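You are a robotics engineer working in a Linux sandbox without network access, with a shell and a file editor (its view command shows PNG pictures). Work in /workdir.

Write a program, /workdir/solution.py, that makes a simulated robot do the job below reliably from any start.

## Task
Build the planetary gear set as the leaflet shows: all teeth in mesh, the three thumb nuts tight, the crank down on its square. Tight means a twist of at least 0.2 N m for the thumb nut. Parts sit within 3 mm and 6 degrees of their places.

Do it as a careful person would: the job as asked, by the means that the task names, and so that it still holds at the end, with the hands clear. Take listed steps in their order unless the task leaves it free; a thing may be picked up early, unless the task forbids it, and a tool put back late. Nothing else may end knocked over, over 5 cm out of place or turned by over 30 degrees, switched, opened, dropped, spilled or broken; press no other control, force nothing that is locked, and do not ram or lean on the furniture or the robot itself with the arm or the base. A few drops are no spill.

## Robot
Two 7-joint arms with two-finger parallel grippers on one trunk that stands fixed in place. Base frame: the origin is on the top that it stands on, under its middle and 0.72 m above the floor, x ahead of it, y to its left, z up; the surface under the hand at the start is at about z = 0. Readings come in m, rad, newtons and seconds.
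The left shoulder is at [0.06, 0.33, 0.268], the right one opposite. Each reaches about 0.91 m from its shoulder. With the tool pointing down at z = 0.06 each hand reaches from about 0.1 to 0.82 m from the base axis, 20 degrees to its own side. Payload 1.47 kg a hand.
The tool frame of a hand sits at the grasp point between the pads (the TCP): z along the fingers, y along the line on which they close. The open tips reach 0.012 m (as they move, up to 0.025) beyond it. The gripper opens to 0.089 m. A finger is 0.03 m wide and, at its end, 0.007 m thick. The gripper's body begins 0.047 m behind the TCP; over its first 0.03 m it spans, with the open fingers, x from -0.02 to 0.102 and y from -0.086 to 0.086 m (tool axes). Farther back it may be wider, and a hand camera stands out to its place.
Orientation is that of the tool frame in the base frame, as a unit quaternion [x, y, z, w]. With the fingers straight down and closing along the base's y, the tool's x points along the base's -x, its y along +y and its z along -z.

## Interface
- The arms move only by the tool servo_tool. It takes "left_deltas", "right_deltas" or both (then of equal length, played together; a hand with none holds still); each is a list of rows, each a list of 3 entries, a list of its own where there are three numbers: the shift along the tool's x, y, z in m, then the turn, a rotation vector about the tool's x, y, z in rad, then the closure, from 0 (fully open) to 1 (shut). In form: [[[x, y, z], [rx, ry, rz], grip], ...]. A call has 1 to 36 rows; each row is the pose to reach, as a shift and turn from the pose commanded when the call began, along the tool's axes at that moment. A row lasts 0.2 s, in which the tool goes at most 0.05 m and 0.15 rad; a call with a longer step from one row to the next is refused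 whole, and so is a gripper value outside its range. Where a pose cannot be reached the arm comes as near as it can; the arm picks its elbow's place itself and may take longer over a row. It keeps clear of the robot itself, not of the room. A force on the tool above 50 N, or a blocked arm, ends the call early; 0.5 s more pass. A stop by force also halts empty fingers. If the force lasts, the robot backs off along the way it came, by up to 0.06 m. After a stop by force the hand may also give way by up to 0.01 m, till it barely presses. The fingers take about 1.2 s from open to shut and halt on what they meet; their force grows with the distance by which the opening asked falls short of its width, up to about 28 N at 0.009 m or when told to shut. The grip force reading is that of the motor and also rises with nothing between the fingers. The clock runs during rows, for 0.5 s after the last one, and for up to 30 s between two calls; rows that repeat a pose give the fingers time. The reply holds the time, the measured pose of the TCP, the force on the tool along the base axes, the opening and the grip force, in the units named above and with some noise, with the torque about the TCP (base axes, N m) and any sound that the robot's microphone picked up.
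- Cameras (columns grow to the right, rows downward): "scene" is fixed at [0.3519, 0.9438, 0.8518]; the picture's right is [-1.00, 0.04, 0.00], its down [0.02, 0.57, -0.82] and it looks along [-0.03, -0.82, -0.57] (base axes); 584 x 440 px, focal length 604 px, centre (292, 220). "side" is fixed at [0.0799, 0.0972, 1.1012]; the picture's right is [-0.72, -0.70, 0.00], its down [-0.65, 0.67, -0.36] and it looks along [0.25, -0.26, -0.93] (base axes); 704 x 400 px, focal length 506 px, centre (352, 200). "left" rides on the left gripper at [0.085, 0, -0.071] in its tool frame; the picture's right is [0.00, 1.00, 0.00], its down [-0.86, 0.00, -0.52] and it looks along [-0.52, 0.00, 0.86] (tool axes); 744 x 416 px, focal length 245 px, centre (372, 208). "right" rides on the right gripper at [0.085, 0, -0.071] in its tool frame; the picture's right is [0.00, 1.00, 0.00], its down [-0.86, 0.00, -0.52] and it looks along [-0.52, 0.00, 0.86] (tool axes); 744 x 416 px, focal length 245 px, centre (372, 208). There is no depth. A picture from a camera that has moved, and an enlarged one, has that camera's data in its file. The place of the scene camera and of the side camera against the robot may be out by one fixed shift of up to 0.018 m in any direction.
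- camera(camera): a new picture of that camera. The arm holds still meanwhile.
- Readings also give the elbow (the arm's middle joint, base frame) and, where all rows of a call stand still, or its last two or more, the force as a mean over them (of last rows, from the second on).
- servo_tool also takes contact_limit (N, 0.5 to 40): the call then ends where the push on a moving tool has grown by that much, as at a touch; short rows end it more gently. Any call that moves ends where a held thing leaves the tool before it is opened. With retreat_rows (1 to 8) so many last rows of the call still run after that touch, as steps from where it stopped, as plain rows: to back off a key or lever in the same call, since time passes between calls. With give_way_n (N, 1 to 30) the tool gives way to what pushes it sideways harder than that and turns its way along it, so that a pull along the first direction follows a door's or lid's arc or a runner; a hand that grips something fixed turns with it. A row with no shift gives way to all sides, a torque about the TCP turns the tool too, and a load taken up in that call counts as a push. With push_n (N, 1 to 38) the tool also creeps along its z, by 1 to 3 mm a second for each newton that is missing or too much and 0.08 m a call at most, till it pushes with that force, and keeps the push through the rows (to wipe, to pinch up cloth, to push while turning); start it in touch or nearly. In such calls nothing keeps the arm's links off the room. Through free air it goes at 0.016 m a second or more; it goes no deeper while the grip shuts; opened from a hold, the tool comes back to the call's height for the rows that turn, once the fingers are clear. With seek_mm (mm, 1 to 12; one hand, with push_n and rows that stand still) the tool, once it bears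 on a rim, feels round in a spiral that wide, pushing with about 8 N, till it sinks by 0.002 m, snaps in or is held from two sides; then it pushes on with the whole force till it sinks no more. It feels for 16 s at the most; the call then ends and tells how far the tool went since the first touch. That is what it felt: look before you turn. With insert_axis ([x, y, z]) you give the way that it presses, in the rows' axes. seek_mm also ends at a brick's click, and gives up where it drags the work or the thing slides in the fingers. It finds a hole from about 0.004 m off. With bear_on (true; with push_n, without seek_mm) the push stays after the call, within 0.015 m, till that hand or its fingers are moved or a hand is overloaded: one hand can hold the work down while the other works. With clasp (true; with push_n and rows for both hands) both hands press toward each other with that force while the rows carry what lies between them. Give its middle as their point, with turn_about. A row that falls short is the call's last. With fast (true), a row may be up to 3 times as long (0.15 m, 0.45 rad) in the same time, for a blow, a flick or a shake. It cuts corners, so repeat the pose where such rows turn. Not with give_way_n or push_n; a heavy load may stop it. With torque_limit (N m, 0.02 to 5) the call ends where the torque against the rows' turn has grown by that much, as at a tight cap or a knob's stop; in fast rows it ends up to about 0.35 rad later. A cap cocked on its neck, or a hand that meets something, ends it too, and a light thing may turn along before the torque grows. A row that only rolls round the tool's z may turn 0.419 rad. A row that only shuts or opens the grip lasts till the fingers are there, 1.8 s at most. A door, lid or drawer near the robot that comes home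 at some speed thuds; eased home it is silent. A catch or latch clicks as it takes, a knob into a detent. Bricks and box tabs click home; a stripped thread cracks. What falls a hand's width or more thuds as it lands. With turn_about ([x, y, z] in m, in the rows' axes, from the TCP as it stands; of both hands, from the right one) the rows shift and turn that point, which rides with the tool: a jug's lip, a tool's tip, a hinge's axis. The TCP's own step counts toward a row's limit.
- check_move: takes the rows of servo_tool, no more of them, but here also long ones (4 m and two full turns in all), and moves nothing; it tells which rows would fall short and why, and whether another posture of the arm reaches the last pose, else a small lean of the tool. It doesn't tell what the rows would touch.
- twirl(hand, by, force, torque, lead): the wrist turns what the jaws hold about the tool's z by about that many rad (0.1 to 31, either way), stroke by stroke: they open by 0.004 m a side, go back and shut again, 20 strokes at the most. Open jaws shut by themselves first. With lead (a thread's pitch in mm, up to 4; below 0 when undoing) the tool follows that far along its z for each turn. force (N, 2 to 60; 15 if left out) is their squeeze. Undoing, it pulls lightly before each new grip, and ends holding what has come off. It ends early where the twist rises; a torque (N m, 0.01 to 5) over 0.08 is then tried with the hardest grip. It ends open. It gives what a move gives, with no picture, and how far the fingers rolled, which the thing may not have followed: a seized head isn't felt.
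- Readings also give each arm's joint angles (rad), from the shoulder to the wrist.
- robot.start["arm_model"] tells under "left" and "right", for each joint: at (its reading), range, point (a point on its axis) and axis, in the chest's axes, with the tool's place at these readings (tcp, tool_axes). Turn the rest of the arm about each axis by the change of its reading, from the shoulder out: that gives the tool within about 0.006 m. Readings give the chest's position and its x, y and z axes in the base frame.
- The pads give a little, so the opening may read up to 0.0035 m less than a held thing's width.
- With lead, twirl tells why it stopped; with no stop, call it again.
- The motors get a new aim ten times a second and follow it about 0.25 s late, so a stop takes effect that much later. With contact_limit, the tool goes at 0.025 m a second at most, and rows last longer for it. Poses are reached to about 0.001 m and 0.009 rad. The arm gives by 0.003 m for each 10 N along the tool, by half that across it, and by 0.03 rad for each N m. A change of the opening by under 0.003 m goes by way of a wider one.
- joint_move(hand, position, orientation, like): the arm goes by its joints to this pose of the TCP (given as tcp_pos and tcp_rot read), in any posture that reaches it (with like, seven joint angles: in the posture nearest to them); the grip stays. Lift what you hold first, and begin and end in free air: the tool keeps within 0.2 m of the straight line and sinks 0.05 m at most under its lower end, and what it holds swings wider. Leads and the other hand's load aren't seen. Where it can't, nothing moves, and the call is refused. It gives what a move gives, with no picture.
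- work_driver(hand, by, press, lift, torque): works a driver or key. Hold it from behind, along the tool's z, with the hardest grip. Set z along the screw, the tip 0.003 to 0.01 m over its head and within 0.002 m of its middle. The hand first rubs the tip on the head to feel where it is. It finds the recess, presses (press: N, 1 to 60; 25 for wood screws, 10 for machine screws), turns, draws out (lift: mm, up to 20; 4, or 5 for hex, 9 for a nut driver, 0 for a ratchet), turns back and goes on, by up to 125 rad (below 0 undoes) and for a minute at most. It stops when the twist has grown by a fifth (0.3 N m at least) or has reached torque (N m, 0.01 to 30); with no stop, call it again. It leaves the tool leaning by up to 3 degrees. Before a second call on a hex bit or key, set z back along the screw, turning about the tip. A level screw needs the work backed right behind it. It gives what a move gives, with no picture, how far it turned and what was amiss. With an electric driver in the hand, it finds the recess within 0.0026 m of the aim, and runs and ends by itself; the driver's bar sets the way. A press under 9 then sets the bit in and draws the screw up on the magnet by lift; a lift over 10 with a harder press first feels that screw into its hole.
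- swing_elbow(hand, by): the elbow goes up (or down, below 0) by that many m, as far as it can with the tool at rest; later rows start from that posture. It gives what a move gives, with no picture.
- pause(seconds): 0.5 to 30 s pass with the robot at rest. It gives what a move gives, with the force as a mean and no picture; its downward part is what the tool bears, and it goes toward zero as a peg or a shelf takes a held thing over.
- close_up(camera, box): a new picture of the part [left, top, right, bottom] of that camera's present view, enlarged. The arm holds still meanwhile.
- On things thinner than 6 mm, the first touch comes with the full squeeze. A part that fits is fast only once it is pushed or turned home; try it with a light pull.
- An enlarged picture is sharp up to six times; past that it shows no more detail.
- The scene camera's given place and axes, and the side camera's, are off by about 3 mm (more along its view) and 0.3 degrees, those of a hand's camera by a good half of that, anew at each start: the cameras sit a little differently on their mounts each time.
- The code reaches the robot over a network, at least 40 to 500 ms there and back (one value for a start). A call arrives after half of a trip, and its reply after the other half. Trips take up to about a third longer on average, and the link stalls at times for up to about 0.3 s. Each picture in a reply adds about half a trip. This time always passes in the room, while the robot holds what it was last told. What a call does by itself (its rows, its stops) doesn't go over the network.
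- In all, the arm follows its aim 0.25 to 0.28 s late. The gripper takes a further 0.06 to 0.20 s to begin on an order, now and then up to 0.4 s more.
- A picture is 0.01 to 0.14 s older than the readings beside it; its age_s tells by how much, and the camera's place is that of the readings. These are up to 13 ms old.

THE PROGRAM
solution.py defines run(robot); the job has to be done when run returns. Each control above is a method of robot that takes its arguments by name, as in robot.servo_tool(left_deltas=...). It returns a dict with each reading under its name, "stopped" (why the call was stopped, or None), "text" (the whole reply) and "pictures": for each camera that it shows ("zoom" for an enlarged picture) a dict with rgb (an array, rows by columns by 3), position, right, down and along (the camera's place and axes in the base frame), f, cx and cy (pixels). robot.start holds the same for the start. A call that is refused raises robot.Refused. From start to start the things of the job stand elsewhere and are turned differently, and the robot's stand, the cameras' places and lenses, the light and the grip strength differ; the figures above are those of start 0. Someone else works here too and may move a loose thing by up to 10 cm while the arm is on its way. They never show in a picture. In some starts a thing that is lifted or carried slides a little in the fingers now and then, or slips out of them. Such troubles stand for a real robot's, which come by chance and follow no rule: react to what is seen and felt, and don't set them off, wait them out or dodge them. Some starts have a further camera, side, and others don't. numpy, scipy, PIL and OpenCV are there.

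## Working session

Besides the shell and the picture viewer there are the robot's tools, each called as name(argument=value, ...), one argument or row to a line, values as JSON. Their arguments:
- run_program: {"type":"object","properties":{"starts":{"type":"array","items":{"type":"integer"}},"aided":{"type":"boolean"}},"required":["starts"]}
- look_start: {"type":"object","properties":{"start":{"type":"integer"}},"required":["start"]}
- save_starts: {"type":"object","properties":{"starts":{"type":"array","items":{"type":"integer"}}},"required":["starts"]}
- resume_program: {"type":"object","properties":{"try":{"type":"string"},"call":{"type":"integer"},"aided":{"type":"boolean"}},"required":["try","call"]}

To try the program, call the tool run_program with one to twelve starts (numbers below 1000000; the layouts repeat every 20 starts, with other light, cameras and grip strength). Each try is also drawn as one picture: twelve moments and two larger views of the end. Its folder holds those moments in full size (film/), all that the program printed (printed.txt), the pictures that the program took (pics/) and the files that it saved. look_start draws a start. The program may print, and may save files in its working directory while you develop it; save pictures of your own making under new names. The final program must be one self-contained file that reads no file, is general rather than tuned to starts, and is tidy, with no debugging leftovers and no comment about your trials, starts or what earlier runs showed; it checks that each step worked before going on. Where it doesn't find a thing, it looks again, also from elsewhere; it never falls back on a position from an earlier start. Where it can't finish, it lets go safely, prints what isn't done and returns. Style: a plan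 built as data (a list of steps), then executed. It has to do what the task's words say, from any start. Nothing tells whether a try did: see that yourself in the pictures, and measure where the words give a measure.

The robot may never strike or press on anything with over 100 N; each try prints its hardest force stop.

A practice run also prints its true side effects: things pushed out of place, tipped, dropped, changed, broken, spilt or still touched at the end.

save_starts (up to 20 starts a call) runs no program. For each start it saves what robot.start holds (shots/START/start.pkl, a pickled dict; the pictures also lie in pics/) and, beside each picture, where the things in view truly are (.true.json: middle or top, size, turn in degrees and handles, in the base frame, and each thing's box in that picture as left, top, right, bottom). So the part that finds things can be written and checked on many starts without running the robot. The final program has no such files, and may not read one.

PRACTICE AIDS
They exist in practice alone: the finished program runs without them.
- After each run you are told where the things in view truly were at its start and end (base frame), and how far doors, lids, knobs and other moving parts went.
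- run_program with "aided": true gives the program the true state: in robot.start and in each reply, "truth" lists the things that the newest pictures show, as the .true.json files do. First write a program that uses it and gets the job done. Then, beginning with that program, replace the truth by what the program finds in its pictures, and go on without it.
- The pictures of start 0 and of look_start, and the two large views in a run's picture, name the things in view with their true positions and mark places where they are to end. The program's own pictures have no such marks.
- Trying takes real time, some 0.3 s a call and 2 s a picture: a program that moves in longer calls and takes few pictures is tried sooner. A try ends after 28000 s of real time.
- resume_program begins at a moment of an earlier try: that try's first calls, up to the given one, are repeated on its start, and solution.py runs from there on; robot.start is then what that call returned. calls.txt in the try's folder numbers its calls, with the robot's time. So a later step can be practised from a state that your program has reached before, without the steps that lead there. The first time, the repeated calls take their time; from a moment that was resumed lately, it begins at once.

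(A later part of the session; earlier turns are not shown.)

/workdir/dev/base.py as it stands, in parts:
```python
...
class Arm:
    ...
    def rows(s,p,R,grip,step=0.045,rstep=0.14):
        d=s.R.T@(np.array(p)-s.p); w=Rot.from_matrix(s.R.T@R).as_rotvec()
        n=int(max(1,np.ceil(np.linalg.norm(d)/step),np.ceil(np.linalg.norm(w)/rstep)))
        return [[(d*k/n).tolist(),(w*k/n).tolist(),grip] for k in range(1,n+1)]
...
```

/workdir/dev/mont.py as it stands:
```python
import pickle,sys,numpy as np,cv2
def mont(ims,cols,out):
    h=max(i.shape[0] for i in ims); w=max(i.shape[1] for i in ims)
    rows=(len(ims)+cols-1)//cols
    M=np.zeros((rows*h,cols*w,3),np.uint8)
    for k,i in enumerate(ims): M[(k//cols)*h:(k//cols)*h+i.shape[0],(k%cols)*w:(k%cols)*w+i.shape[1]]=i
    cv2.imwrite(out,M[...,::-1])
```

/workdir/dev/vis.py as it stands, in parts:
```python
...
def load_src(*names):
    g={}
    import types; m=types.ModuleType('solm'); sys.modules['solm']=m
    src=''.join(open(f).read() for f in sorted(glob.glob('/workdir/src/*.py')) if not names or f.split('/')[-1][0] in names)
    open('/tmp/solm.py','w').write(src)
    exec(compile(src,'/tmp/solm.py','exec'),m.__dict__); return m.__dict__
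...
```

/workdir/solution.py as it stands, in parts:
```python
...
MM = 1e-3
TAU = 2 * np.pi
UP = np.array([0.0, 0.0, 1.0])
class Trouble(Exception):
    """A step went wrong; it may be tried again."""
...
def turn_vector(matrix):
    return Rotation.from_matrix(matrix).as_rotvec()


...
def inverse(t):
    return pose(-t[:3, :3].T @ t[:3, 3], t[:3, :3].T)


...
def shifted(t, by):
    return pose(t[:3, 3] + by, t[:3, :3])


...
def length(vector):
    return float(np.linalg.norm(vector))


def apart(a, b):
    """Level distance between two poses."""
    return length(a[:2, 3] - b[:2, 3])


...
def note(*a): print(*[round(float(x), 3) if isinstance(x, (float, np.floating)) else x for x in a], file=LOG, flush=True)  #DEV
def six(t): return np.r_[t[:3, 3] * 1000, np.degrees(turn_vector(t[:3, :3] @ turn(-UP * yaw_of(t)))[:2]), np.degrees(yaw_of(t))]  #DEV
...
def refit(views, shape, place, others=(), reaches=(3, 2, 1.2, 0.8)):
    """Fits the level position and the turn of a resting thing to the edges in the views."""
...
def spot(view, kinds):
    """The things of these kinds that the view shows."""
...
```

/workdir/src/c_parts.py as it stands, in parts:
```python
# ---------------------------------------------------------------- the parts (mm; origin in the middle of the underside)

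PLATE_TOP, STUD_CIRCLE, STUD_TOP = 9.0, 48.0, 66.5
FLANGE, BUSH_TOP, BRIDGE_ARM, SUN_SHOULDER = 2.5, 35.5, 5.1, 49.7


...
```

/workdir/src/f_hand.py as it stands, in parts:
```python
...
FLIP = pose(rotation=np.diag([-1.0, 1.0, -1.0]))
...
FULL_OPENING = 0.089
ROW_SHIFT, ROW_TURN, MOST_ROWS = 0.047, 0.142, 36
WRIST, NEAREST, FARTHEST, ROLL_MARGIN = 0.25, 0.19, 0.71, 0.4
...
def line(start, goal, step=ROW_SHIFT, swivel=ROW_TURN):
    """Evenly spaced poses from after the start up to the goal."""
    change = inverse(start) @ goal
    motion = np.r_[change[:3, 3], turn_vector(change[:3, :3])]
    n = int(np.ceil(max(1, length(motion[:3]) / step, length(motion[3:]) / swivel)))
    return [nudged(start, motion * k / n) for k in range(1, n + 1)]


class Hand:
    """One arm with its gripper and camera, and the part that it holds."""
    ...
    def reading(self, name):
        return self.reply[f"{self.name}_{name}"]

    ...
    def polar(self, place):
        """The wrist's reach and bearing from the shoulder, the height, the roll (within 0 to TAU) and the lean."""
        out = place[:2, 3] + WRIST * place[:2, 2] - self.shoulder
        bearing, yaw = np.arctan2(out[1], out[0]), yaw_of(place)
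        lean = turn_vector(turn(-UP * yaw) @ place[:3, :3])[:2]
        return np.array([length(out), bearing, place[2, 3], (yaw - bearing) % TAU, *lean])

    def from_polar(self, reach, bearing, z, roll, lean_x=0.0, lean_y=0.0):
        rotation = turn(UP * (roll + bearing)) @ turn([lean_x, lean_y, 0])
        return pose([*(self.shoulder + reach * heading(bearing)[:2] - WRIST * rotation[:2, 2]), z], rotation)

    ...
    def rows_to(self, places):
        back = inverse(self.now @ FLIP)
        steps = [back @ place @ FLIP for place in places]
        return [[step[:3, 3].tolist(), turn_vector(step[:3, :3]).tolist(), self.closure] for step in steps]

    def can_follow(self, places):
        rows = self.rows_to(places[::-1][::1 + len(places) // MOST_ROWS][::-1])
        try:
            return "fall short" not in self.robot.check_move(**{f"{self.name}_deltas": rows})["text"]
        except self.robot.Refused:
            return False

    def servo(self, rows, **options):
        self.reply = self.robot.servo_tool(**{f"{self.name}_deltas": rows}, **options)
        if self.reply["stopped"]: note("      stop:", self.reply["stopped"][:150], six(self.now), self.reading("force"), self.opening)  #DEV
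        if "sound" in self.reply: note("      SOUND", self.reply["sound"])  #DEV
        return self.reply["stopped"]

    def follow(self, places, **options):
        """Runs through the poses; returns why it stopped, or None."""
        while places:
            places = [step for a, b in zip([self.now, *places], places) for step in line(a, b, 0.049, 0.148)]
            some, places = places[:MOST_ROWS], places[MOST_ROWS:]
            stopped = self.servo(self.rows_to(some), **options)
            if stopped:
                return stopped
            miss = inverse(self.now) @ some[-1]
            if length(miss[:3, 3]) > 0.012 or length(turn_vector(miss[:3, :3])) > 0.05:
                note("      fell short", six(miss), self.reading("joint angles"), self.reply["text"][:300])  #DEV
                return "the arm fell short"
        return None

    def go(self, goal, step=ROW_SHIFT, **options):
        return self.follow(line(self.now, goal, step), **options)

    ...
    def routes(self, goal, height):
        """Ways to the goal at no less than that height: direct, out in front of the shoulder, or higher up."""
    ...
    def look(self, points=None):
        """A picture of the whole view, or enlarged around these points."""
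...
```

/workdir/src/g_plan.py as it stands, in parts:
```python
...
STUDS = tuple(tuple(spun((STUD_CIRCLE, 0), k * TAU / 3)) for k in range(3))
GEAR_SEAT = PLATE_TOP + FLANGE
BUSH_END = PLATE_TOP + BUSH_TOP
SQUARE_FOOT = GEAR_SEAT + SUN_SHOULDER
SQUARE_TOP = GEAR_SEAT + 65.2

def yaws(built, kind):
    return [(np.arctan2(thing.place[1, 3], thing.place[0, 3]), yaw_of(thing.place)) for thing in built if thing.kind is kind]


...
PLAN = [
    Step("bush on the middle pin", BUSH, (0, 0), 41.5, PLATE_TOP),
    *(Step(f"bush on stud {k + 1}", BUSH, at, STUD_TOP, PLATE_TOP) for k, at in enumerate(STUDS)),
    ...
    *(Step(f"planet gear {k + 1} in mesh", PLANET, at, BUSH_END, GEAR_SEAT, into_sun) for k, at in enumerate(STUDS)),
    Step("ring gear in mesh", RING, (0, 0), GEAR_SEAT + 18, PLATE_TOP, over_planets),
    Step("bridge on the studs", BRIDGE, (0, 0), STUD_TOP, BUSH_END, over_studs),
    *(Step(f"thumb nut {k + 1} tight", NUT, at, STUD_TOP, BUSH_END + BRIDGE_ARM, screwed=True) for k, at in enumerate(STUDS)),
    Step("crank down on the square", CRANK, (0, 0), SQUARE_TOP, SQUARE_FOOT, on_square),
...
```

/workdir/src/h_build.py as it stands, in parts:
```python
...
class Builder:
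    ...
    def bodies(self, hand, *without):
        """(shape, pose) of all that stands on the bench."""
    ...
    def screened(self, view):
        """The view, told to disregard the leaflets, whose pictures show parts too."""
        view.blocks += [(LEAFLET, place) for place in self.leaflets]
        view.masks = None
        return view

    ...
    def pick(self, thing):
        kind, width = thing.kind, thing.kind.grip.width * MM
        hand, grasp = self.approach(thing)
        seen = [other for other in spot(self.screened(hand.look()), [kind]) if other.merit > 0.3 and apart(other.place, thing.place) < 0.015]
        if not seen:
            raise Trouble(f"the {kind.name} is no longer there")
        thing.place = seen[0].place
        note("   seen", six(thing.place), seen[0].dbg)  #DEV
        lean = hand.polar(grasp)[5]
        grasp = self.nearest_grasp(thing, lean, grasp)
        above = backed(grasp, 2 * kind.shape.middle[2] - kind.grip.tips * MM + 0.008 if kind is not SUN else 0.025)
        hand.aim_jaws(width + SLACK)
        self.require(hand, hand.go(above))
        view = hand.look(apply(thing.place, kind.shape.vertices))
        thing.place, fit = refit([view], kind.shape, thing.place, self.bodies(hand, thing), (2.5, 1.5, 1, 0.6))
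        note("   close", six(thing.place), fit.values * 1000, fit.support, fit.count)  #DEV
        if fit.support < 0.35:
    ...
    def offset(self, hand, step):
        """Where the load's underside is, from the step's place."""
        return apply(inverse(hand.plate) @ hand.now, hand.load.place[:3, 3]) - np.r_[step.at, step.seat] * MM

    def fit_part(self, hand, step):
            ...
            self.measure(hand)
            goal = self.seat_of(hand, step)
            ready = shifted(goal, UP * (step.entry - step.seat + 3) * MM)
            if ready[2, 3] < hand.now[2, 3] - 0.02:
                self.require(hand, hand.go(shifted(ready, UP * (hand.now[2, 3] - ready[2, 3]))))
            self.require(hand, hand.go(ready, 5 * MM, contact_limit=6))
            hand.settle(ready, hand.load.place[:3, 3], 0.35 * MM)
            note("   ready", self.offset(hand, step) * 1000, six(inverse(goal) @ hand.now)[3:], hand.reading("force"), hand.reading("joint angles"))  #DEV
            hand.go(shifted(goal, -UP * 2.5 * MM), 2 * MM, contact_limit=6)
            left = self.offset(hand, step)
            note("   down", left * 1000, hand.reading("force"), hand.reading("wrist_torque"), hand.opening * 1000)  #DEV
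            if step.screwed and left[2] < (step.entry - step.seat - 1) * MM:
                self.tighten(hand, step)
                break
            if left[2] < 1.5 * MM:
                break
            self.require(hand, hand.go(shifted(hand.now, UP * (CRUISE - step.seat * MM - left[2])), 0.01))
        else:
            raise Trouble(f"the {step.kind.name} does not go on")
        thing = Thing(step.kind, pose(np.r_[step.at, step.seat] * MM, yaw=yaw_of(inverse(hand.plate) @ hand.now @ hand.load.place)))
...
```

```bash
cd /workdir; cat runs/011_start0/calls.txt | cut -c1-200; cat runs/011_start12/calls.txt | cut -c1-200; python3 - <<'EOF'
p='src/f_hand.py'; s=open(p).read()
s=s.replace('''            return "fall short" not in self.robot.check_move(**{f"{self.name}_deltas": rows})["text"]
        except self.robot.Refused:
            return False
''','''            verdict = self.robot.check_move(**{f"{self.name}_deltas": rows})["text"]
        except self.robot.Refused as refusal:
            verdict = str(refusal)
        if "every row is in reach" not in verdict: note("      check:", len(rows), verdict[:60], "...", verdict[verdict.find("("):][:200])  #DEV
        return "every row is in reach" in verdict
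''')
open(p,'w').write(s)
EOF
cat src/*.py > solution.py; python3 - <<'EOF'
import sys; sys.path.insert(0,'/workdir/dev')
from vis import *
import os; os.chdir('/tmp')
G=load_src(); globals().update({k:v for k,v in G.items() if not k.startswith('__')})
class R: start=pickle.load(open('/workdir/shots/0/start.pkl','rb'))
h=Hand(R,'left'); print(h.polar(h.now),h.reading('joint angles'))
r=next(h.routes(h.from_polar(0.47, 1.3, .38, np.pi - 1),.33)); print(len(r)); print(np.array([six(p) for p in r[::4]]))
print(np.array([x[0]+x[1] for x in h.rows_to(r[::4])]))
EOF
```

```text
1 0.2 s check_move
2 0.4 s check_move
3 0.6 s check_move
1 0.2 s check_move
2 2.7 s servo_tool
3 3.0 s check_move
4 7.7 s servo_tool
5 8.0 s check_move
6 8.4 s check_move
7 8.7 s check_move
[ 0.52 -0.68  0.32  0.68  0.    0.  ] [0.536, 0.14, 0.159, 1.62, -0.023, 1.384, -2.443]
26
[[ 462.7     2.5   330.      0.      0.     -0.  ]
 [ 537.36  147.21  338.      0.      0.     31.55]
 [ 562.65  305.56  346.      0.      0.     63.1 ]
 [ 537.57  461.46  354.      0.      0.     94.65]
 [ 466.15  599.5   362.      0.      0.    126.2 ]
 [ 356.9   706.57  370.      0.      0.    157.75]
 [ 221.87  773.03  378.      0.      0.   -170.7 ]]
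[[-0.    0.   -0.01  0.    0.    0.  ]
 [-0.07  0.14 -0.02  0.    0.   -0.55]
 [-0.1   0.3  -0.03  0.    0.   -1.1 ]
 [-0.07  0.46 -0.04 -0.   -0.   -1.65]
 [-0.    0.6  -0.05 -0.   -0.   -2.2 ]
 [ 0.11  0.7  -0.05 -0.   -0.   -2.75]
 [ 0.24  0.77 -0.06  0.    0.    2.98]]
```

```bash
cd /workdir; python3 - <<'EOF'
p='src/f_hand.py'; s=open(p).read()
s=s.replace('''        back = inverse(self.now @ FLIP)
        steps = [back @ place @ FLIP for place in places]
        return [[step[:3, 3].tolist(), turn_vector(step[:3, :3]).tolist(), self.closure] for step in steps]
''','''        back, rows, last = inverse(self.now @ FLIP), [], np.zeros(3)
        for place in places:
            step = back @ place @ FLIP
            short = turn_vector(step[:3, :3])
            last = min(short, short * (1 - TAU / max(length(short), 1e-9)), key=lambda vector: length(vector - last))
            rows.append([step[:3, 3].tolist(), last.tolist(), self.closure])
        return rows
''')
s=s.replace('''            some, places = places[:MOST_ROWS], places[MOST_ROWS:]
''','''            count = min([MOST_ROWS, *(k for k, row in enumerate(self.rows_to(places)) if length(row[1]) > 2.8)])
            some, places = places[:count], places[count:]
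''')
s=s.replace("line(a, b, 0.049, 0.148)","line(a, b, 0.049, 0.145)").replace("ROW_SHIFT, ROW_TURN, MOST_ROWS = 0.047, 0.142, 36","ROW_SHIFT, ROW_TURN, MOST_ROWS = 0.047, 0.138, 36")
open(p,'w').write(s)
EOF
cat src/*.py > solution.py
```

```text
(no output)
```

run_program(
  starts=[0],
)

```text
start 0: the program ran to its end; ended at 391 s after 259 calls; force stops 0; side effects: none; picture: runs/012_start0/film.png
truly, at the start (base frame, m): flanged bush middle [0.315, 0.0, 0.018], turned -146.0 degrees; flanged bush middle [0.267, 0.155, 0.018], turned 23.0 degrees; flanged bush middle [0.284, 0.046, 0.018], turned 19.0 degrees; flanged bush middle [0.13, -0.012, 0.018], turned 174.0 degrees; sun gear middle [0.581, -0.516, 0.033], turned -31.0 degrees; planet gear middle [0.135, -0.089, 0.016], turned 38.0 degrees; planet gear middle [0.414, -0.49, 0.016], turned 174.0 degrees; planet gear middle [0.34, -0.41, 0.016], turned -79.0 degrees; ring gear middle [0.445, 0.065, 0.012], turned -87.0 degrees; gear bridge middle [0.455, -0.35, 0.008], turned -65.0 degrees; crank middle [0.264, -0.507, 0.025], turned -95.0 degrees; thumb nut middle [0.212, -0.063, 0.011], turned -12.0 degrees; thumb nut middle [0.533, -0.109, 0.011], turned -12.0 degrees; thumb nut middle [0.345, -0.305, 0.011], turned 81.0 degrees; gear set leaflet middle [0.665, -0.14, 0.133], turned -90.0 degrees; lower arm middle [0.311, -0.809, 0.067], turned -90.0 degrees
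truly, at the end (base frame, m): flanged bush middle [0.382, -0.098, 0.028], turned -147.0 degrees; flanged bush middle [0.406, -0.14, 0.028], turned 67.0 degrees; flanged bush middle [0.454, -0.14, 0.028], turned 36.0 degrees; flanged bush middle [0.382, -0.182, 0.028], turned 145.0 degrees; sun gear middle [0.407, -0.14, 0.046], turned 16.0 degrees; planet gear middle [0.383, -0.181, 0.029], turned 29.0 degrees; planet gear middle [0.381, -0.098, 0.029], turned -60.0 degrees; planet gear middle [0.454, -0.14, 0.029], turned -60.0 degrees; ring gear middle [0.445, 0.065, 0.012], turned -87.0 degrees; gear bridge middle [0.455, -0.35, 0.008], turned -65.0 degrees; crank middle [0.264, -0.507, 0.025], turned -95.0 degrees; thumb nut middle [0.212, -0.063, 0.011], turned -12.0 degrees; thumb nut middle [0.533, -0.109, 0.011], turned -12.0 degrees; thumb nut middle [0.345, -0.305, 0.011], turned 81.0 degrees; gear set leaflet middle [0.665, -0.14, 0.133], turned -90.0 degrees; scrap tray middle [0.391, 0.335, 0.018], turned -90.0 degrees
Stopped because the ring gear is no longer there. Not done: ring gear in mesh, bridge on the studs, thumb nut 1 tight, thumb nut 2 tight, thumb nut 3 tight, crank down on the square.
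```

```bash
cd /workdir; cut -c1-700 runs/012_start0/log.txt | head -150
```

```text
leaflets [ 569.35 -141.97    0.      0.      0.     -0.03] [527.54 491.07   0.     0.     0.     0.09] plate [ 405.81 -139.24    0.      0.      0.     -0.11]
    bush [314.5    1.27  -0.     0.     0.    -0.  ] 0.866
    bush [284.12  46.81  -0.     0.     0.     0.  ] 0.854
    bush [267.3 155.7  -0.    0.    0.    0. ] 0.712
    bush [131.81 -12.3   -0.     0.     0.    -0.  ] 0.711
    sun gear [ 582.47 -517.37    0.      0.      0.     -1.95] 0.505
    planet gear [134.28 -87.39  -0.     0.     0.     9.05] 0.617
    planet gear [ 415.52 -491.15   -0.      0.      0.     -4.67] 0.559
    planet gear [ 341.61 -411.06    0.      0.      0.     12.76] 0.558
    ring gear [447.56  63.82   0.     0.     0.     2.79] 0.542
    bridge [ 445.65 -357.14   -0.      0.      0.     24.5 ] 0.685
    thumb nut [ 535.33 -110.57    0.      0.      0.      0.  ] 0.792
    thumb nut [214.18 -63.31  -0.     0.     0.     0.  ] 0.768
    thumb nut [ 346.56 -306.31   -0.      0.      0.      0.  ] 0.752
    crank [ 266.54 -501.92   -0.      0.      0.    -95.39] 0.486
STEP bush on the middle pin 41.8
calibrate left [ 0.6  -1.31 -0.61  0.44 -0.58 -0.35 -0.39 -0.74  1.48] 0.799 1836
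   approach left [267.3  155.7   35.36   0.     0.   135.  ] 0.0 14
   seen [266.22 154.94   0.     0.     0.    -0.  ] (np.float64(0.8840182648401826), 0.6879834532737732)
   close [266.8  154.99   0.     0.     0.     0.02] [0.58 0.05 0.45] 0.959 272
   gripped [-0.42 -0.29  0.74  0.04 -0.11 -0.03] 12.8 [-0.3, 0.8, 0.2] 28.3
   in hand [ 0.19 -0.5   0.69] [ 0.27 -0.02 -0.08] 0.842 116 [ 0.37  0.09  0.39  5.3   7.56 59.97]
   plate [-0.05  0.11 -0.12 -0.22] 0.871 549 [ 405.38 -139.86   -0.12    0.      0.     -0.04]
   ready [-0.27 -0.05 35.21] [ 0.11 -0.15 -0.11] [-0.7, 0.0, -0.3] [1.124, 0.562, -0.22, 1.726, 0.155, 0.874, 0.841]
      stop: stopped in row 19 (left hand): the force on the tool changed by as much as was asked; the commanded pose now lies on the row's line, as far along as t [ 405.9  -140.6    46.      0.12   -0.23 -179.77] [-0.7, -0.2, 0.1] 0.013
   down [ 0.11 -0.25  1.7 ] [-0.7, -0.2, 0.1] [0.01, 0.04, 0.0] 12.8
   in hand [-0.26  0.38 -0.45] [-0.36 -0.12  0.09] 0.852 119 [ 0.38  0.11  0.4   6.25  7.74 59.93]
   plate [ 0.25 -0.14 -0.02  0.55] 0.869 553 [ 405.62 -140.     -0.14    0.      0.     -0.01]
   ready [-0.19  0.02 35.28] [-0.25 -0.27 -0.  ] [0.7, -0.6, 0.2] [1.108, 0.56, -0.201, 1.726, 0.141, 0.874, 0.85]
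      stop: stopped in row 19 (left hand): the force on the tool changed by as much as was asked; the commanded pose now lies on the row's line, as far along as t [ 405.7  -140.2    46.     -0.      0.11 -179.77] [0.1, 0.1, -0.1] 0.013
   down [-0.32 -0.06  1.28] [0.1, 0.1, -0.1] [0.04, -0.04, -0.04] 12.8
   plate [-0.06 -0.14 -0.23 -0.14] 0.859 481 [ 405.57 -140.14   -0.37    0.      0.     -0.02]
     built bush [-0.97 -0.05  9.    0.    0.   45.31] [-0.97 -0.05  0.2 ] 0.778 244
STEP bush on stud 1 114.3
   approach left [284.12  46.81  35.36   0.     0.   135.  ] 0.0 7
   seen [283.18  46.55   0.     0.     0.    -0.  ] (np.float64(0.8787878787878788), 0.7035714387893677)
   close [283.43  46.33   0.     0.     0.     0.02] [ 0.25 -0.22  0.38] 0.945 271
   gripped [ 0.71 -0.1   0.54 -0.09  0.21 -0.03] 12.7 [0.0, 0.3, -0.2] 28.3
   in hand [-0.41  0.2   0.02] [-0.14 -0.15 -0.06] 0.769 123 [ 0.41  0.09  0.45  5.04  8.63 59.91]
   plate [-0.24  0.11  0.25  1.02] 0.793 462 [ 405.33 -140.04   -0.12    0.      0.      0.04]
   ready [ 0.34  0.56 59.64] [-0.11 -0.14 -0.  ] [0.7, -0.8, -1.1] [1.014, 0.606, -0.176, 1.573, 0.12, 0.97, 0.276]
   down [ 0.19 -0.62  1.34] [1.1, 1.7, 4.9] [0.07, 0.03, 0.05] 12.7
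   plate [-0.2  -0.08 -0.08 -0.36] 0.799 545 [ 405.13 -140.12   -0.2     0.      0.      0.02]
     built bush [47.12 -0.12  9.    0.    0.   14.83] [-0.88 -0.12  0.11] 0.774 206
STEP bush on stud 2 149.5
   approach left [314.5    1.27  35.36   0.     0.   135.  ] 0.0 5
   seen [314.01   0.05  -0.     0.     0.    -0.  ] (np.float64(0.8858939802336029), 0.7183420658111572)
   close [313.83   0.03  -0.     0.     0.     0.02] [-0.18 -0.02  0.35] 0.923 271
   gripped [-0.78 -0.17 -0.56 -0.15  0.06 -0.18] 13.6 [0.0, 0.5, -0.5] 28.2
   in hand [-0.34  0.59  0.05] [-0.26  0.17  0.2 ] 0.895 124 [ 0.34  0.1   0.37  5.07  7.11 59.86]
   plate [ 0.06  0.09  0.15 -0.03] 0.88 373 [ 405.19 -140.03   -0.04    0.      0.      0.02]
   ready [-0.6   0.31 60.99] [-0.05  0.26 -0.  ] [0.1, 0.0, -0.7] [1.044, 0.363, -0.126, 1.944, 0.061, 0.834, 0.094]
      stop: stopped in row 32 (left hand): the force on the tool changed by as much as was asked; the commanded pose now lies on the row's line, as far along as t [382.4  -98.7   44.9   -0.15  -0.06 134.82] [-0.7, 0.4, 0.6] 0.014
   down [ 0.59 -0.39  1.19] [-0.7, 0.4, 0.6] [-0.03, -0.01, 0.0] 13.6
   plate [ 0.31 -0.14  0.06 -0.8 ] 0.844 355 [ 405.5  -140.17    0.02    0.      0.     -0.03]
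     built bush [-24.31  41.83   9.     0.     0.     0.2 ] [-0.31  0.26  0.06] 0.789 204
STEP bush on stud 3 184.7
   approach left [131.81 -12.3   35.36   0.     0.   120.  ] 0.0 7
   seen [129.12 -11.31  -0.     0.     0.    -0.  ] (np.float64(0.8605472197705207), 0.701438844203949)
   close [129.3  -11.66  -0.     0.     0.     0.02] [ 0.18 -0.35  0.38] 0.923 272
   gripped [-0.11  0.29 -0.16 -0.18 -0.37 -0.  ] 13.4 [0.2, 0.3, 0.0] 27.7
   in hand [-0.37  0.6   0.28] [-0.91  0.17  0.03] 0.756 125 [ 0.45  0.1   0.49  6.34  9.97 59.99]
   plate [-0.24 -0.26  0.29  0.16] 0.687 391 [ 405.26 -140.43    0.3     0.      0.     -0.02]
   ready [ 0.33 -0.06 60.68] [-0.25 -0.11 -0.08] [-0.1, 0.6, -0.8] [1.023, 0.588, -0.017, 1.585, 0.014, 0.983, -0.565]
      stop: stopped in row 32 (left hand): the force on the tool changed by as much as was asked; the commanded pose now lies on the row's line, as far along as t [ 381.8  -181.5    45.3     0.48    0.65   90.4 ] [2.3, -0.5, -0.3] 0.013
   down [-0.17  0.24  1.08] [2.3, -0.5, -0.3] [-0.01, -0.09, 0.02] 13.4
   plate [ 0.18  0.24 -0.39  0.83] 0.761 404 [ 405.44 -140.18   -0.09    0.      0.      0.03]
     built bush [-24.64 -40.99   9.     0.     0.   -29.54] [-0.65  0.58 -0.06] 0.721 208
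STEP sun gear on the middle bush 217.3
calibrate right [-1.86  0.27 -1.06  3.2  -0.78  0.46  0.21 -0.13 -1.44] 0.807 1109
   approach right [ 582.47 -517.37   59.37    0.      0.    163.05] 0.0 24
   seen [ 580.28 -515.29   -0.      0.      0.     59.6 ] (np.float64(0.9138932910723719), 0.6984578371047974)
   close [ 580.27 -515.37   -0.      0.      0.     59.11] [-0.   -0.08 -8.54] 0.857 681
   gripped [ 0.37 -0.27 -0.17 -0.07  0.45 -0.3 ] 21.7 [-0.3, 0.2, 0.4] 28.1
   in hand [ 0.91 -0.07 -0.83] [0.05 0.53 0.03] 0.802 489 [0.19 0.04 0.21 1.49 4.45 1.94]
   plate [ 0.06  0.08 -0.28 -0.18] 0.867 282 [ 405.69 -140.03   -0.28    0.      0.     -0.12]
   ready [ 0.83  0.69 35.66] [-0.61  0.02  0.36] [-0.6, 0.0, -0.7] [0.012, -0.054, 0.485, 2.48, 0.058, 0.712, -0.056]
      stop: stopped in row 20 (right hand): the force on the tool changed by as much as was asked; the commanded pose now lies on the row's line, as far along as  [ 406.7  -140.1    72.1    -0.03    0.11 -151.29] [-0.7, 0.6, 0.3] 0.022
   down [ 0.32 -0.38  0.85] [-0.7, 0.6, 0.3] [0.03, -0.05, -0.01] 21.7
   plate [-0.02 -0.14 -0.3  -0.91] 0.815 378 [ 405.67 -140.17   -0.58    0.      0.     -0.17]
     built sun gear [  0.17  -0.37  11.5    0.     0.   105.31] [ 0.16 -0.37  1.42] 0.645 715
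STEP planet gear 1 in mesh 279.5
   approach right [ 341.61 -411.06   44.89    0.      0.    162.76] 0.0 8
   seen [ 339.55 -410.03    0.      0.      0.     10.39] (np.float64(0.9202185792349726), 0.7269162535667419)
   close [ 339.41 -409.95    0.      0.      0.     11.09] [-0.14  0.09 12.24] 0.881 576
   gripped [-0.35  0.16 -0.59 -0.44 -0.18 -0.14] 27.8 [-0.7, -0.1, 0.0] 28.1
   in hand [ 1.1   0.48 -0.83] [0.18 0.8  0.1 ] 0.758 356 [0.14 0.06 0.16 3.36 4.55 2.93]
   plate [-0.33  0.28  0.21  0.5 ] 0.738 220 [ 405.34 -139.89   -0.37    0.      0.     -0.14]
   ready [ 0.07  0.04 36.75] [-0.3   0.3   0.16] [-0.5, 0.0, 0.2] [-0.045, 0.126, 0.487, 2.335, -0.063, 0.702, 0.468]
      stop: stopped in row 14 (right hand): the force on the tool changed by as much as was asked; the commanded pose now lies on the row's line, as far along as  [ 455.1  -139.6    70.1     0.34    0.69 -178.85] [-0.4, 0.5, 1.0] 0.028
   down [ 0.28  0.09 13.85] [-0.4, 0.5, 1.0] [-0.02, -0.01, 0.03] 27.8
   in hand [-0.06 -0.5  -0.35] [-0.12 -0.02  0.09] 0.763 359 [0.13 0.06 0.15 3.31 4.27 2.68]
   plate [-0.02 -0.03  0.03  0.55] 0.72 220 [ 405.32 -139.91   -0.34    0.      0.     -0.11]
   ready [ 0.27  0.04 35.89] [ 0.03 -0.18  0.1 ] [0.4, 0.7, -1.0] [-0.031, 0.133, 0.475, 2.325, -0.07, 0.716, 0.475]
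      stop: stopped in row 20 (right hand): the force on the tool changed by as much as was asked; the commanded pose now lies on the row's line, as far along as  [ 454.3  -139.8    57.2     0.45    1.15 -178.97] [0.0, 0.1, 1.0] 0.028
   down [-0.83  0.54  0.59] [0.0, 0.1, 1.0] [0.02, 0.03, -0.02] 27.8
   plate [ 0.08 -0.28 -0.51 -0.16] 0.755 431 [ 405.4  -140.19   -0.85    0.      0.     -0.12]
     built sun gear [ -0.45   0.05  11.5    0.     0.   105.37] [-0.62  0.43  1.16] 0.747 622
     built planet gear [46.84  0.33 11.5   0.    0.   29.61] [-1.16  0.33 -3.27] 0.721 597
STEP planet gear 2 in mesh 324.4
   approach right [ 415.52 -491.15   44.89    0.      0.    160.33] 0.0 9
   seen [ 413.56 -490.49    0.      0.      0.     23.45] (np.float64(0.8874868559411146), 0.7615019679069519)
   close [ 412.94 -490.44    0.      0.      0.     23.78] [-0.62  0.04  5.83] 0.871 550
   gripped [-0.11  0.13 -0.39 -0.04  0.23 -0.37] 27.4 [1.1, 0.7, 1.2] 27.6
   in hand [ 0.43 -0.47 -0.94] [0.15 1.15 0.09] 0.819 356 [0.13 0.05 0.15 3.3  5.3  2.99]
   plate [0.06 0.04 1.01 0.21] 0.667 257 [ 405.46 -140.16    0.16    0.      0.     -0.11]
   ready [ 0.17  0.12 36.51] [-0.04 -0.11 -0.41] [-0.8, 0.3, -0.4] [0.208, -0.009, 0.424, 2.48, -0.017, 0.681, -1.19]
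      stop: stopped in row 20 (right hand): the force on the tool changed by as much as was asked; the commanded pose now lies on the row's line, as far along as  [381.6  -97.5   57.5   -0.99   0.03 -74.22] [-0.5, 0.2, 0.2] 0.027
   down [-0.3  -0.03  0.41] [-0.5, 0.2, 0.2] [0.03, 0.01, 0.0] 27.4
   plate [-0.04  0.04 -0.27 -0.72] 0.727 429 [ 405.42 -140.11   -0.11    0.      0.     -0.15]
     built sun gear [  1.11  -1.13  11.5    0.     0.   106.11] [ 1.56 -1.18 12.79] 0.584 586
     built planet gear [48.17 -0.69 11.5   0.    0.   29.46] [ 1.33 -1.01 -2.56] 0.7 470
     built planet gear [-24.41  41.12  11.5    0.     0.   150.16] [-0.41 -0.45  6.4 ] 0.629 585
STEP planet gear 3 in mesh 357.6
   approach right [ 134.28  -87.39   44.89    0.      0.   -110.95] 0.4 7
   seen [134.05 -89.58   0.     0.     0.     7.79] (np.float64(0.9142933906501881), 0.6937332153320312)
   close [134.39 -89.41   0.     0.     0.     7.95] [0.34 0.17 2.7 ] 0.829 563
   gripped [ 0.1  -0.28  0.81 -0.25  0.45  0.01] 27.8 [-0.1, 0.2, 0.7] 28.2
   in hand [ 0.9  -0.23 -1.1 ] [ 0.    1.04 -0.02] 0.831 370 [0.13 0.06 0.15 3.16 4.55 2.45]
   plate [ 0.21 -0.53 -0.09  1.01] 0.722 230 [ 405.62 -140.65   -0.2     0.      0.     -0.09]
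   ready [-0.27 -0.17 36.11] [-0.09 -0.    0.06] [0.3, 1.4, -0.7] [0.061, -0.152, 0.379, 2.623, 0.087, 0.672, -0.682]
      stop: stopped in row 20 (right hand): the force on the tool changed by as much as was asked; the commanded pose now lies on the row's line, as far along as  [ 382.7  -181.3    58.8    -0.5     0.64 -120.25] [-0.7, -0.3, 0.4] 0.028
   down [0.09 0.01 0.71] [-0.7, -0.3, 0.4] [-0.01, 0.01, -0.01] 27.8
   plate [ 0.29  0.59  0.22 -1.86] 0.674 320 [ 405.91 -140.06    0.02    0.      0.     -0.2 ]
     built sun gear [  0.4   -0.34  11.5    0.     0.   105.91] [-0.71  0.79 -3.39] 0.511 566
     built planet gear [47.54  0.   11.5   0.    0.   29.67] [-0.63  0.69  3.6 ] 0.502 471
     built planet gear [-25.34  41.79  11.5    0.     0.   150.07] [-0.93  0.68 -1.64] 0.591 487
     built planet gear [-23.85 -42.05  11.5    0.     0.    -1.5 ] [ 0.15 -0.48 -3.46] 0.714 554
STEP ring gear in mesh 387.9
   approach right [ 495.48    2.02   28.9     0.      0.   -142.21] 0.0 6
TROUBLE the ring gear is no longer there
```

```bash
cd /workdir; python3 - <<'EOF'
p='src/c_parts.py'; s=open(p).read()
s=s.replace('''PLATE_TOP, STUD_CIRCLE, STUD_TOP = 9.0, 48.0, 66.5
FLANGE, BUSH_TOP, BRIDGE_ARM, SUN_SHOULDER = 2.5, 35.5, 5.1, 49.7
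''','''# The shapes follow the edges as they show in pictures, a little inside the chamfers.

STUD_CIRCLE = 48.0
''').replace("mm; origin in the middle of the underside)\n\n","mm; origin in the middle of the underside)\n")
for a,b in dict(PLATE_TOP='9',STUD_TOP='66.5',FLANGE='2.5',BUSH_TOP='35.5',BRIDGE_ARM='5.1',SUN_SHOULDER='49.7').items(): s=s.replace(a,b)
open(p,'w').write(s)
p='src/g_plan.py'; s=open(p).read()
a=s.index('GEAR_SEAT = '); b=s.index('\n\ndef yaws')
s=s[:a]+'PLATE_TOP, GEAR_SEAT, GEAR_TOP, PIN_TOP, BUSH_END, NUT_SEAT, SQUARE_FOOT, STUD_TOP, SQUARE_TOP = 10, 13, 31, 42, 46, 52, 63, 67, 79\n'+s[b:]
s=s.replace('(0, 0), 41.5, PLATE_TOP','(0, 0), PIN_TOP, PLATE_TOP').replace('GEAR_SEAT + 18','GEAR_TOP').replace('BUSH_END + BRIDGE_ARM','NUT_SEAT')
open(p,'w').write(s)
p='src/h_build.py'; s=open(p).read()
a=s.index('        seen = [other for other in spot('); b=s.index('        lean = hand.polar(grasp)[5]')
s=s[:a]+'''        view = self.screened(hand.look())
        starts = [thing.place] + [other.place for other in spot(view, [kind]) if apart(other.place, thing.place) < 0.015]
        thing.place, fit = max((refit([view], kind.shape, start, self.bodies(hand, thing), (5, 3, 2, 1.2, 0.8)) for start in starts),
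                               key=lambda trial: trial[1].support)
        note("   seen", six(thing.place), fit.support, len(starts))  #DEV
        if fit.support < 0.4:
            raise Trouble(f"the {kind.name} is no longer there")
'''+s[b:]
s=s.replace('''            hand.go(shifted(goal, -UP * 2.5 * MM), 2 * MM, contact_limit=6)
            left = self.offset(hand, step)
            note("   down", left * 1000, hand.reading("force"), hand.reading("wrist_torque"), hand.opening * 1000)  #DEV
''','''            for limit in (6, 10):
                hand.go(shifted(goal, -UP * 3 * MM), 2 * MM, contact_limit=limit)
                left = self.offset(hand, step)
                note("   down", left * 1000, hand.reading("force"), hand.reading("wrist_torque"), hand.opening * 1000)  #DEV
                if left[2] < 1.2 * MM or step.screwed:
                    break
''')
s=s.replace("if step.screwed and left[2] < (step.entry - step.seat - 1) * MM:","if step.screwed:")
open(p,'w').write(s)
p='src/f_hand.py'; s=open(p).read()
s=s.replace('''        if self.reply["stopped"]: note(''','''        if self.reply["stopped"] and "as much as was asked" not in self.reply["stopped"]: note(''').replace('self.reply["stopped"][:150]','self.reply["stopped"][:250]')
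s=s.replace('''        if "sound" in self.reply: note("      SOUND", self.reply["sound"])  #DEV
''','''        odd = {k: v for k, v in self.reply.items() if k not in self.robot.start and "mean" not in k}  #DEV
        if odd: note("      ODD", odd)  #DEV
''')
open(p,'w').write(s)
EOF
cat src/*.py > solution.py
```

```text
(no output)
```

run_program(
  starts=[0,5,12,16],
)

```text
start 0: the program ran to its end; ended at 1046 s after 425 calls; force stops 0; side effects: none; picture: runs/013_start0/film.png
truly, at the start (base frame, m): flanged bush middle [0.315, 0.0, 0.018], turned -146.0 degrees; flanged bush middle [0.267, 0.155, 0.018], turned 23.0 degrees; flanged bush middle [0.284, 0.046, 0.018], turned 19.0 degrees; flanged bush middle [0.13, -0.012, 0.018], turned 174.0 degrees; sun gear middle [0.581, -0.516, 0.033], turned -31.0 degrees; planet gear middle [0.135, -0.089, 0.016], turned 38.0 degrees; planet gear middle [0.414, -0.49, 0.016], turned 174.0 degrees; planet gear middle [0.34, -0.41, 0.016], turned -79.0 degrees; ring gear middle [0.445, 0.065, 0.012], turned -87.0 degrees; gear bridge middle [0.455, -0.35, 0.008], turned -65.0 degrees; crank middle [0.264, -0.507, 0.025], turned -95.0 degrees; thumb nut middle [0.212, -0.063, 0.011], turned -12.0 degrees; thumb nut middle [0.533, -0.109, 0.011], turned -12.0 degrees; thumb nut middle [0.345, -0.305, 0.011], turned 81.0 degrees; gear set leaflet middle [0.665, -0.14, 0.133], turned -90.0 degrees; lower arm middle [0.311, -0.809, 0.067], turned -90.0 degrees
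truly, at the end (base frame, m): flanged bush middle [0.382, -0.099, 0.028], turned -148.0 degrees; flanged bush middle [0.406, -0.14, 0.028], turned 8.0 degrees; flanged bush middle [0.455, -0.14, 0.028], turned 36.0 degrees; flanged bush middle [0.382, -0.181, 0.028], turned 129.0 degrees; sun gear middle [0.406, -0.14, 0.046], turned 16.0 degrees; planet gear middle [0.382, -0.181, 0.029], turned 28.0 degrees; planet gear middle [0.383, -0.098, 0.029], turned 150.0 degrees; planet gear middle [0.455, -0.14, 0.029], turned -60.0 degrees; ring gear middle [0.406, -0.14, 0.022], turned -95.0 degrees; gear bridge middle [0.417, -0.14, 0.054], turned -90.0 degrees; crank middle [0.41, -0.139, 0.088], turned 16.0 degrees; thumb nut middle [0.382, -0.182, 0.063], turned -63.0 degrees; thumb nut middle [0.382, -0.098, 0.063], turned -111.0 degrees; thumb nut middle [0.454, -0.14, 0.063], turned 87.0 degrees; gear set leaflet middle [0.665, -0.14, 0.133], turned -90.0 degrees

start 5: the program ran to its end; ended at 976 s after 409 calls; force stops 0; side effects: gs crank is still touched; picture: runs/013_start5/film.png
truly, at the start (base frame, m): flanged bush middle [0.22, 0.234, 0.018], turned -19.0 degrees; flanged bush middle [0.241, -0.122, 0.018], turned 60.0 degrees; flanged bush middle [0.27, 0.246, 0.018], turned 51.0 degrees; flanged bush middle [0.273, -0.053, 0.018], turned -52.0 degrees; sun gear middle [0.257, -0.306, 0.033], turned -132.0 degrees; planet gear middle [0.422, -0.535, 0.016], turned -40.0 degrees; planet gear middle [0.147, -0.105, 0.016], turned -27.0 degrees; planet gear middle [0.385, -0.428, 0.016], turned -179.0 degrees; ring gear middle [0.429, 0.052, 0.012], turned 20.0 degrees; gear bridge middle [0.405, -0.307, 0.008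], turned 88.0 degrees; crank middle [0.532, -0.486, 0.025], turned -171.0 degrees; thumb nut middle [0.284, 0.009, 0.011], turned 151.0 degrees; thumb nut middle [0.127, 0.106, 0.011], turned 67.0 degrees; thumb nut middle [0.215, 0.02, 0.011], turned -124.0 degrees; scrap tray middle [0.391, 0.335, 0.018], turned -90.0 degrees; gear set leaflet middle [0.665, -0.14, 0.133], turned -90.0 degrees
truly, at the end (base frame, m): flanged bush middle [0.382, -0.181, 0.028], turned -63.0 degrees; flanged bush middle [0.454, -0.14, 0.028], turned 106.0 degrees; flanged bush middle [0.382, -0.098, 0.028], turned -8.0 degrees; flanged bush middle [0.406, -0.14, 0.028], turned -97.0 degrees; sun gear middle [0.406, -0.141, 0.046], turned -121.0 degrees; planet gear middle [0.382, -0.181, 0.029], turned 44.0 degrees; planet gear middle [0.454, -0.14, 0.029], turned 46.0 degrees; planet gear middle [0.382, -0.098, 0.029], turned -44.0 degrees; ring gear middle [0.405, -0.139, 0.022], turned -50.0 degrees; gear bridge middle [0.401, -0.151, 0.054], turned 150.0 degrees; crank middle [0.403, -0.148, 0.105], turned -121.0 degrees; thumb nut middle [0.454, -0.14, 0.063], turned 102.0 degrees; thumb nut middle [0.382, -0.181, 0.063], turned -1.0 degrees; thumb nut middle [0.382, -0.098, 0.063], turned -119.0 degrees; gear set leaflet middle [0.665, -0.14, 0.133], turned -90.0 degrees
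Stopped because stopped in row 2 (right hand): the force on the tool changed by as much as was asked; the commanded pose now lies on the row's line, as far along as the tool got. Not done: crank down on the square.

start 12: the program ran to its end; ended at 1122 s after 418 calls; force stops 0; side effects: none; picture: runs/013_start12/film.png
truly, at the start (base frame, m): flanged bush middle [0.239, -0.069, 0.018], turned 60.0 degrees; flanged bush middle [0.115, 0.062, 0.018], turned -54.0 degrees; flanged bush middle [0.136, -0.122, 0.018], turned 67.0 degrees; flanged bush middle [0.278, -0.173, 0.018], turned 156.0 degrees; sun gear middle [0.347, -0.352, 0.033], turned -82.0 degrees; planet gear middle [0.235, -0.323, 0.016], turned -38.0 degrees; planet gear middle [0.247, -0.422, 0.016], turned -127.0 degrees; planet gear middle [0.207, -0.179, 0.016], turned 85.0 degrees; ring gear middle [0.431, 0.075, 0.012], turned -102.0 degrees; gear bridge middle [0.468, -0.346, 0.008], turned -38.0 degrees; crank middle [0.453, -0.476, 0.025], turned -160.0 degrees; thumb nut middle [0.16, 0.151, 0.011], turned -169.0 degrees; thumb nut middle [0.19, -0.005, 0.011], turned -138.0 degrees; thumb nut middle [0.369, -0.543, 0.011], turned -58.0 degrees; gear set leaflet middle [0.665, -0.14, 0.133], turned -90.0 degrees; lower arm middle [0.311, -0.809, 0.067], turned -90.0 degrees
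truly, at the end (base frame, m): flanged bush middle [0.406, -0.14, 0.028], turned 115.0 degrees; flanged bush middle [0.382, -0.099, 0.028], turned -24.0 degrees; flanged bush middle [0.383, -0.182, 0.028], turned 53.0 degrees; flanged bush middle [0.454, -0.14, 0.028], turned 172.0 degrees; sun gear middle [0.407, -0.139, 0.046], turned -47.0 degrees; planet gear middle [0.383, -0.099, 0.029], turned -29.0 degrees; planet gear middle [0.383, -0.182, 0.029], turned -59.0 degrees; planet gear middle [0.454, -0.141, 0.029], turned 150.0 degrees; ring gear middle [0.407, -0.141, 0.022], turned -175.0 degrees; gear bridge middle [0.4, -0.13, 0.054], turned 31.0 degrees; crank middle [0.404, -0.142, 0.088], turned -137.0 degrees; thumb nut middle [0.382, -0.181, 0.063], turned 123.0 degrees; thumb nut middle [0.382, -0.098, 0.063], turned -146.0 degrees; thumb nut middle [0.454, -0.14, 0.063], turned -20.0 degrees; gear set leaflet middle [0.665, -0.14, 0.133], turned -90.0 degrees

start 16: the program ran to its end; ended at 64 s after 36 calls; force stops 0; side effects: none; picture: runs/013_start16/film.png
truly, at the start (base frame, m): flanged bush middle [0.271, 0.272, 0.018], turned -13.0 degrees; flanged bush middle [0.25, 0.189, 0.018], turned -21.0 degrees; flanged bush middle [0.262, 0.081, 0.018], turned 91.0 degrees; flanged bush middle [0.265, 0.133, 0.018], turned -132.0 degrees; sun gear middle [0.226, -0.243, 0.033], turned -131.0 degrees; planet gear middle [0.252, -0.405, 0.016], turned 21.0 degrees; planet gear middle [0.15, -0.106, 0.016], turned -133.0 degrees; planet gear middle [0.515, -0.389, 0.016], turned -6.0 degrees; ring gear middle [0.449, 0.187, 0.012], turned -89.0 degrees; gear bridge middle [0.439, -0.245, 0.008], turned 70.0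 degrees; crank middle [0.357, -0.416, 0.025], turned 73.0 degrees; thumb nut middle [0.229, -0.065, 0.011], turned 24.0 degrees; thumb nut middle [0.174, -0.027, 0.011], turned -47.0 degrees; thumb nut middle [0.523, 0.03, 0.011], turned 90.0 degrees; gear set leaflet middle [0.661, -0.019, 0.133], turned -91.0 degrees
truly, at the end (base frame, m): flanged bush middle [0.271, 0.272, 0.018], turned -13.0 degrees; flanged bush middle [0.25, 0.189, 0.018], turned -21.0 degrees; flanged bush middle [0.262, 0.081, 0.018], turned 91.0 degrees; flanged bush middle [0.327, 0.136, 0.018], turned -132.0 degrees; sun gear middle [0.226, -0.243, 0.033], turned -131.0 degrees; planet gear middle [0.252, -0.405, 0.016], turned 21.0 degrees; planet gear middle [0.15, -0.106, 0.016], turned -133.0 degrees; planet gear middle [0.515, -0.389, 0.016], turned -6.0 degrees; ring gear middle [0.449, 0.187, 0.012], turned -89.0 degrees; gear bridge middle [0.439, -0.245, 0.008], turned 70.0 degrees; crank middle [0.357, -0.416, 0.025], turned 73.0 degrees; thumb nut middle [0.229, -0.065, 0.011], turned 24.0 degrees; thumb nut middle [0.174, -0.027, 0.011], turned -47.0 degrees; thumb nut middle [0.523, 0.03, 0.011], turned 90.0 degrees; scrap tray middle [0.391, 0.435, 0.018], turned -90.0 degrees; new module middle [0.266, 0.465, 0.016], turned -90.0 degrees
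Stopped because the bush has moved. Not done: bush on the middle pin, bush on stud 1, bush on stud 2, bush on stud 3, sun gear on the middle bush, planet gear 1 in mesh, planet gear 2 in mesh, planet gear 3 in mesh, ring gear in mesh, bridge on the studs, thumb nut 1 tight, thumb nut 2 tight, thumb nut 3 tight, crank down on the square.
```

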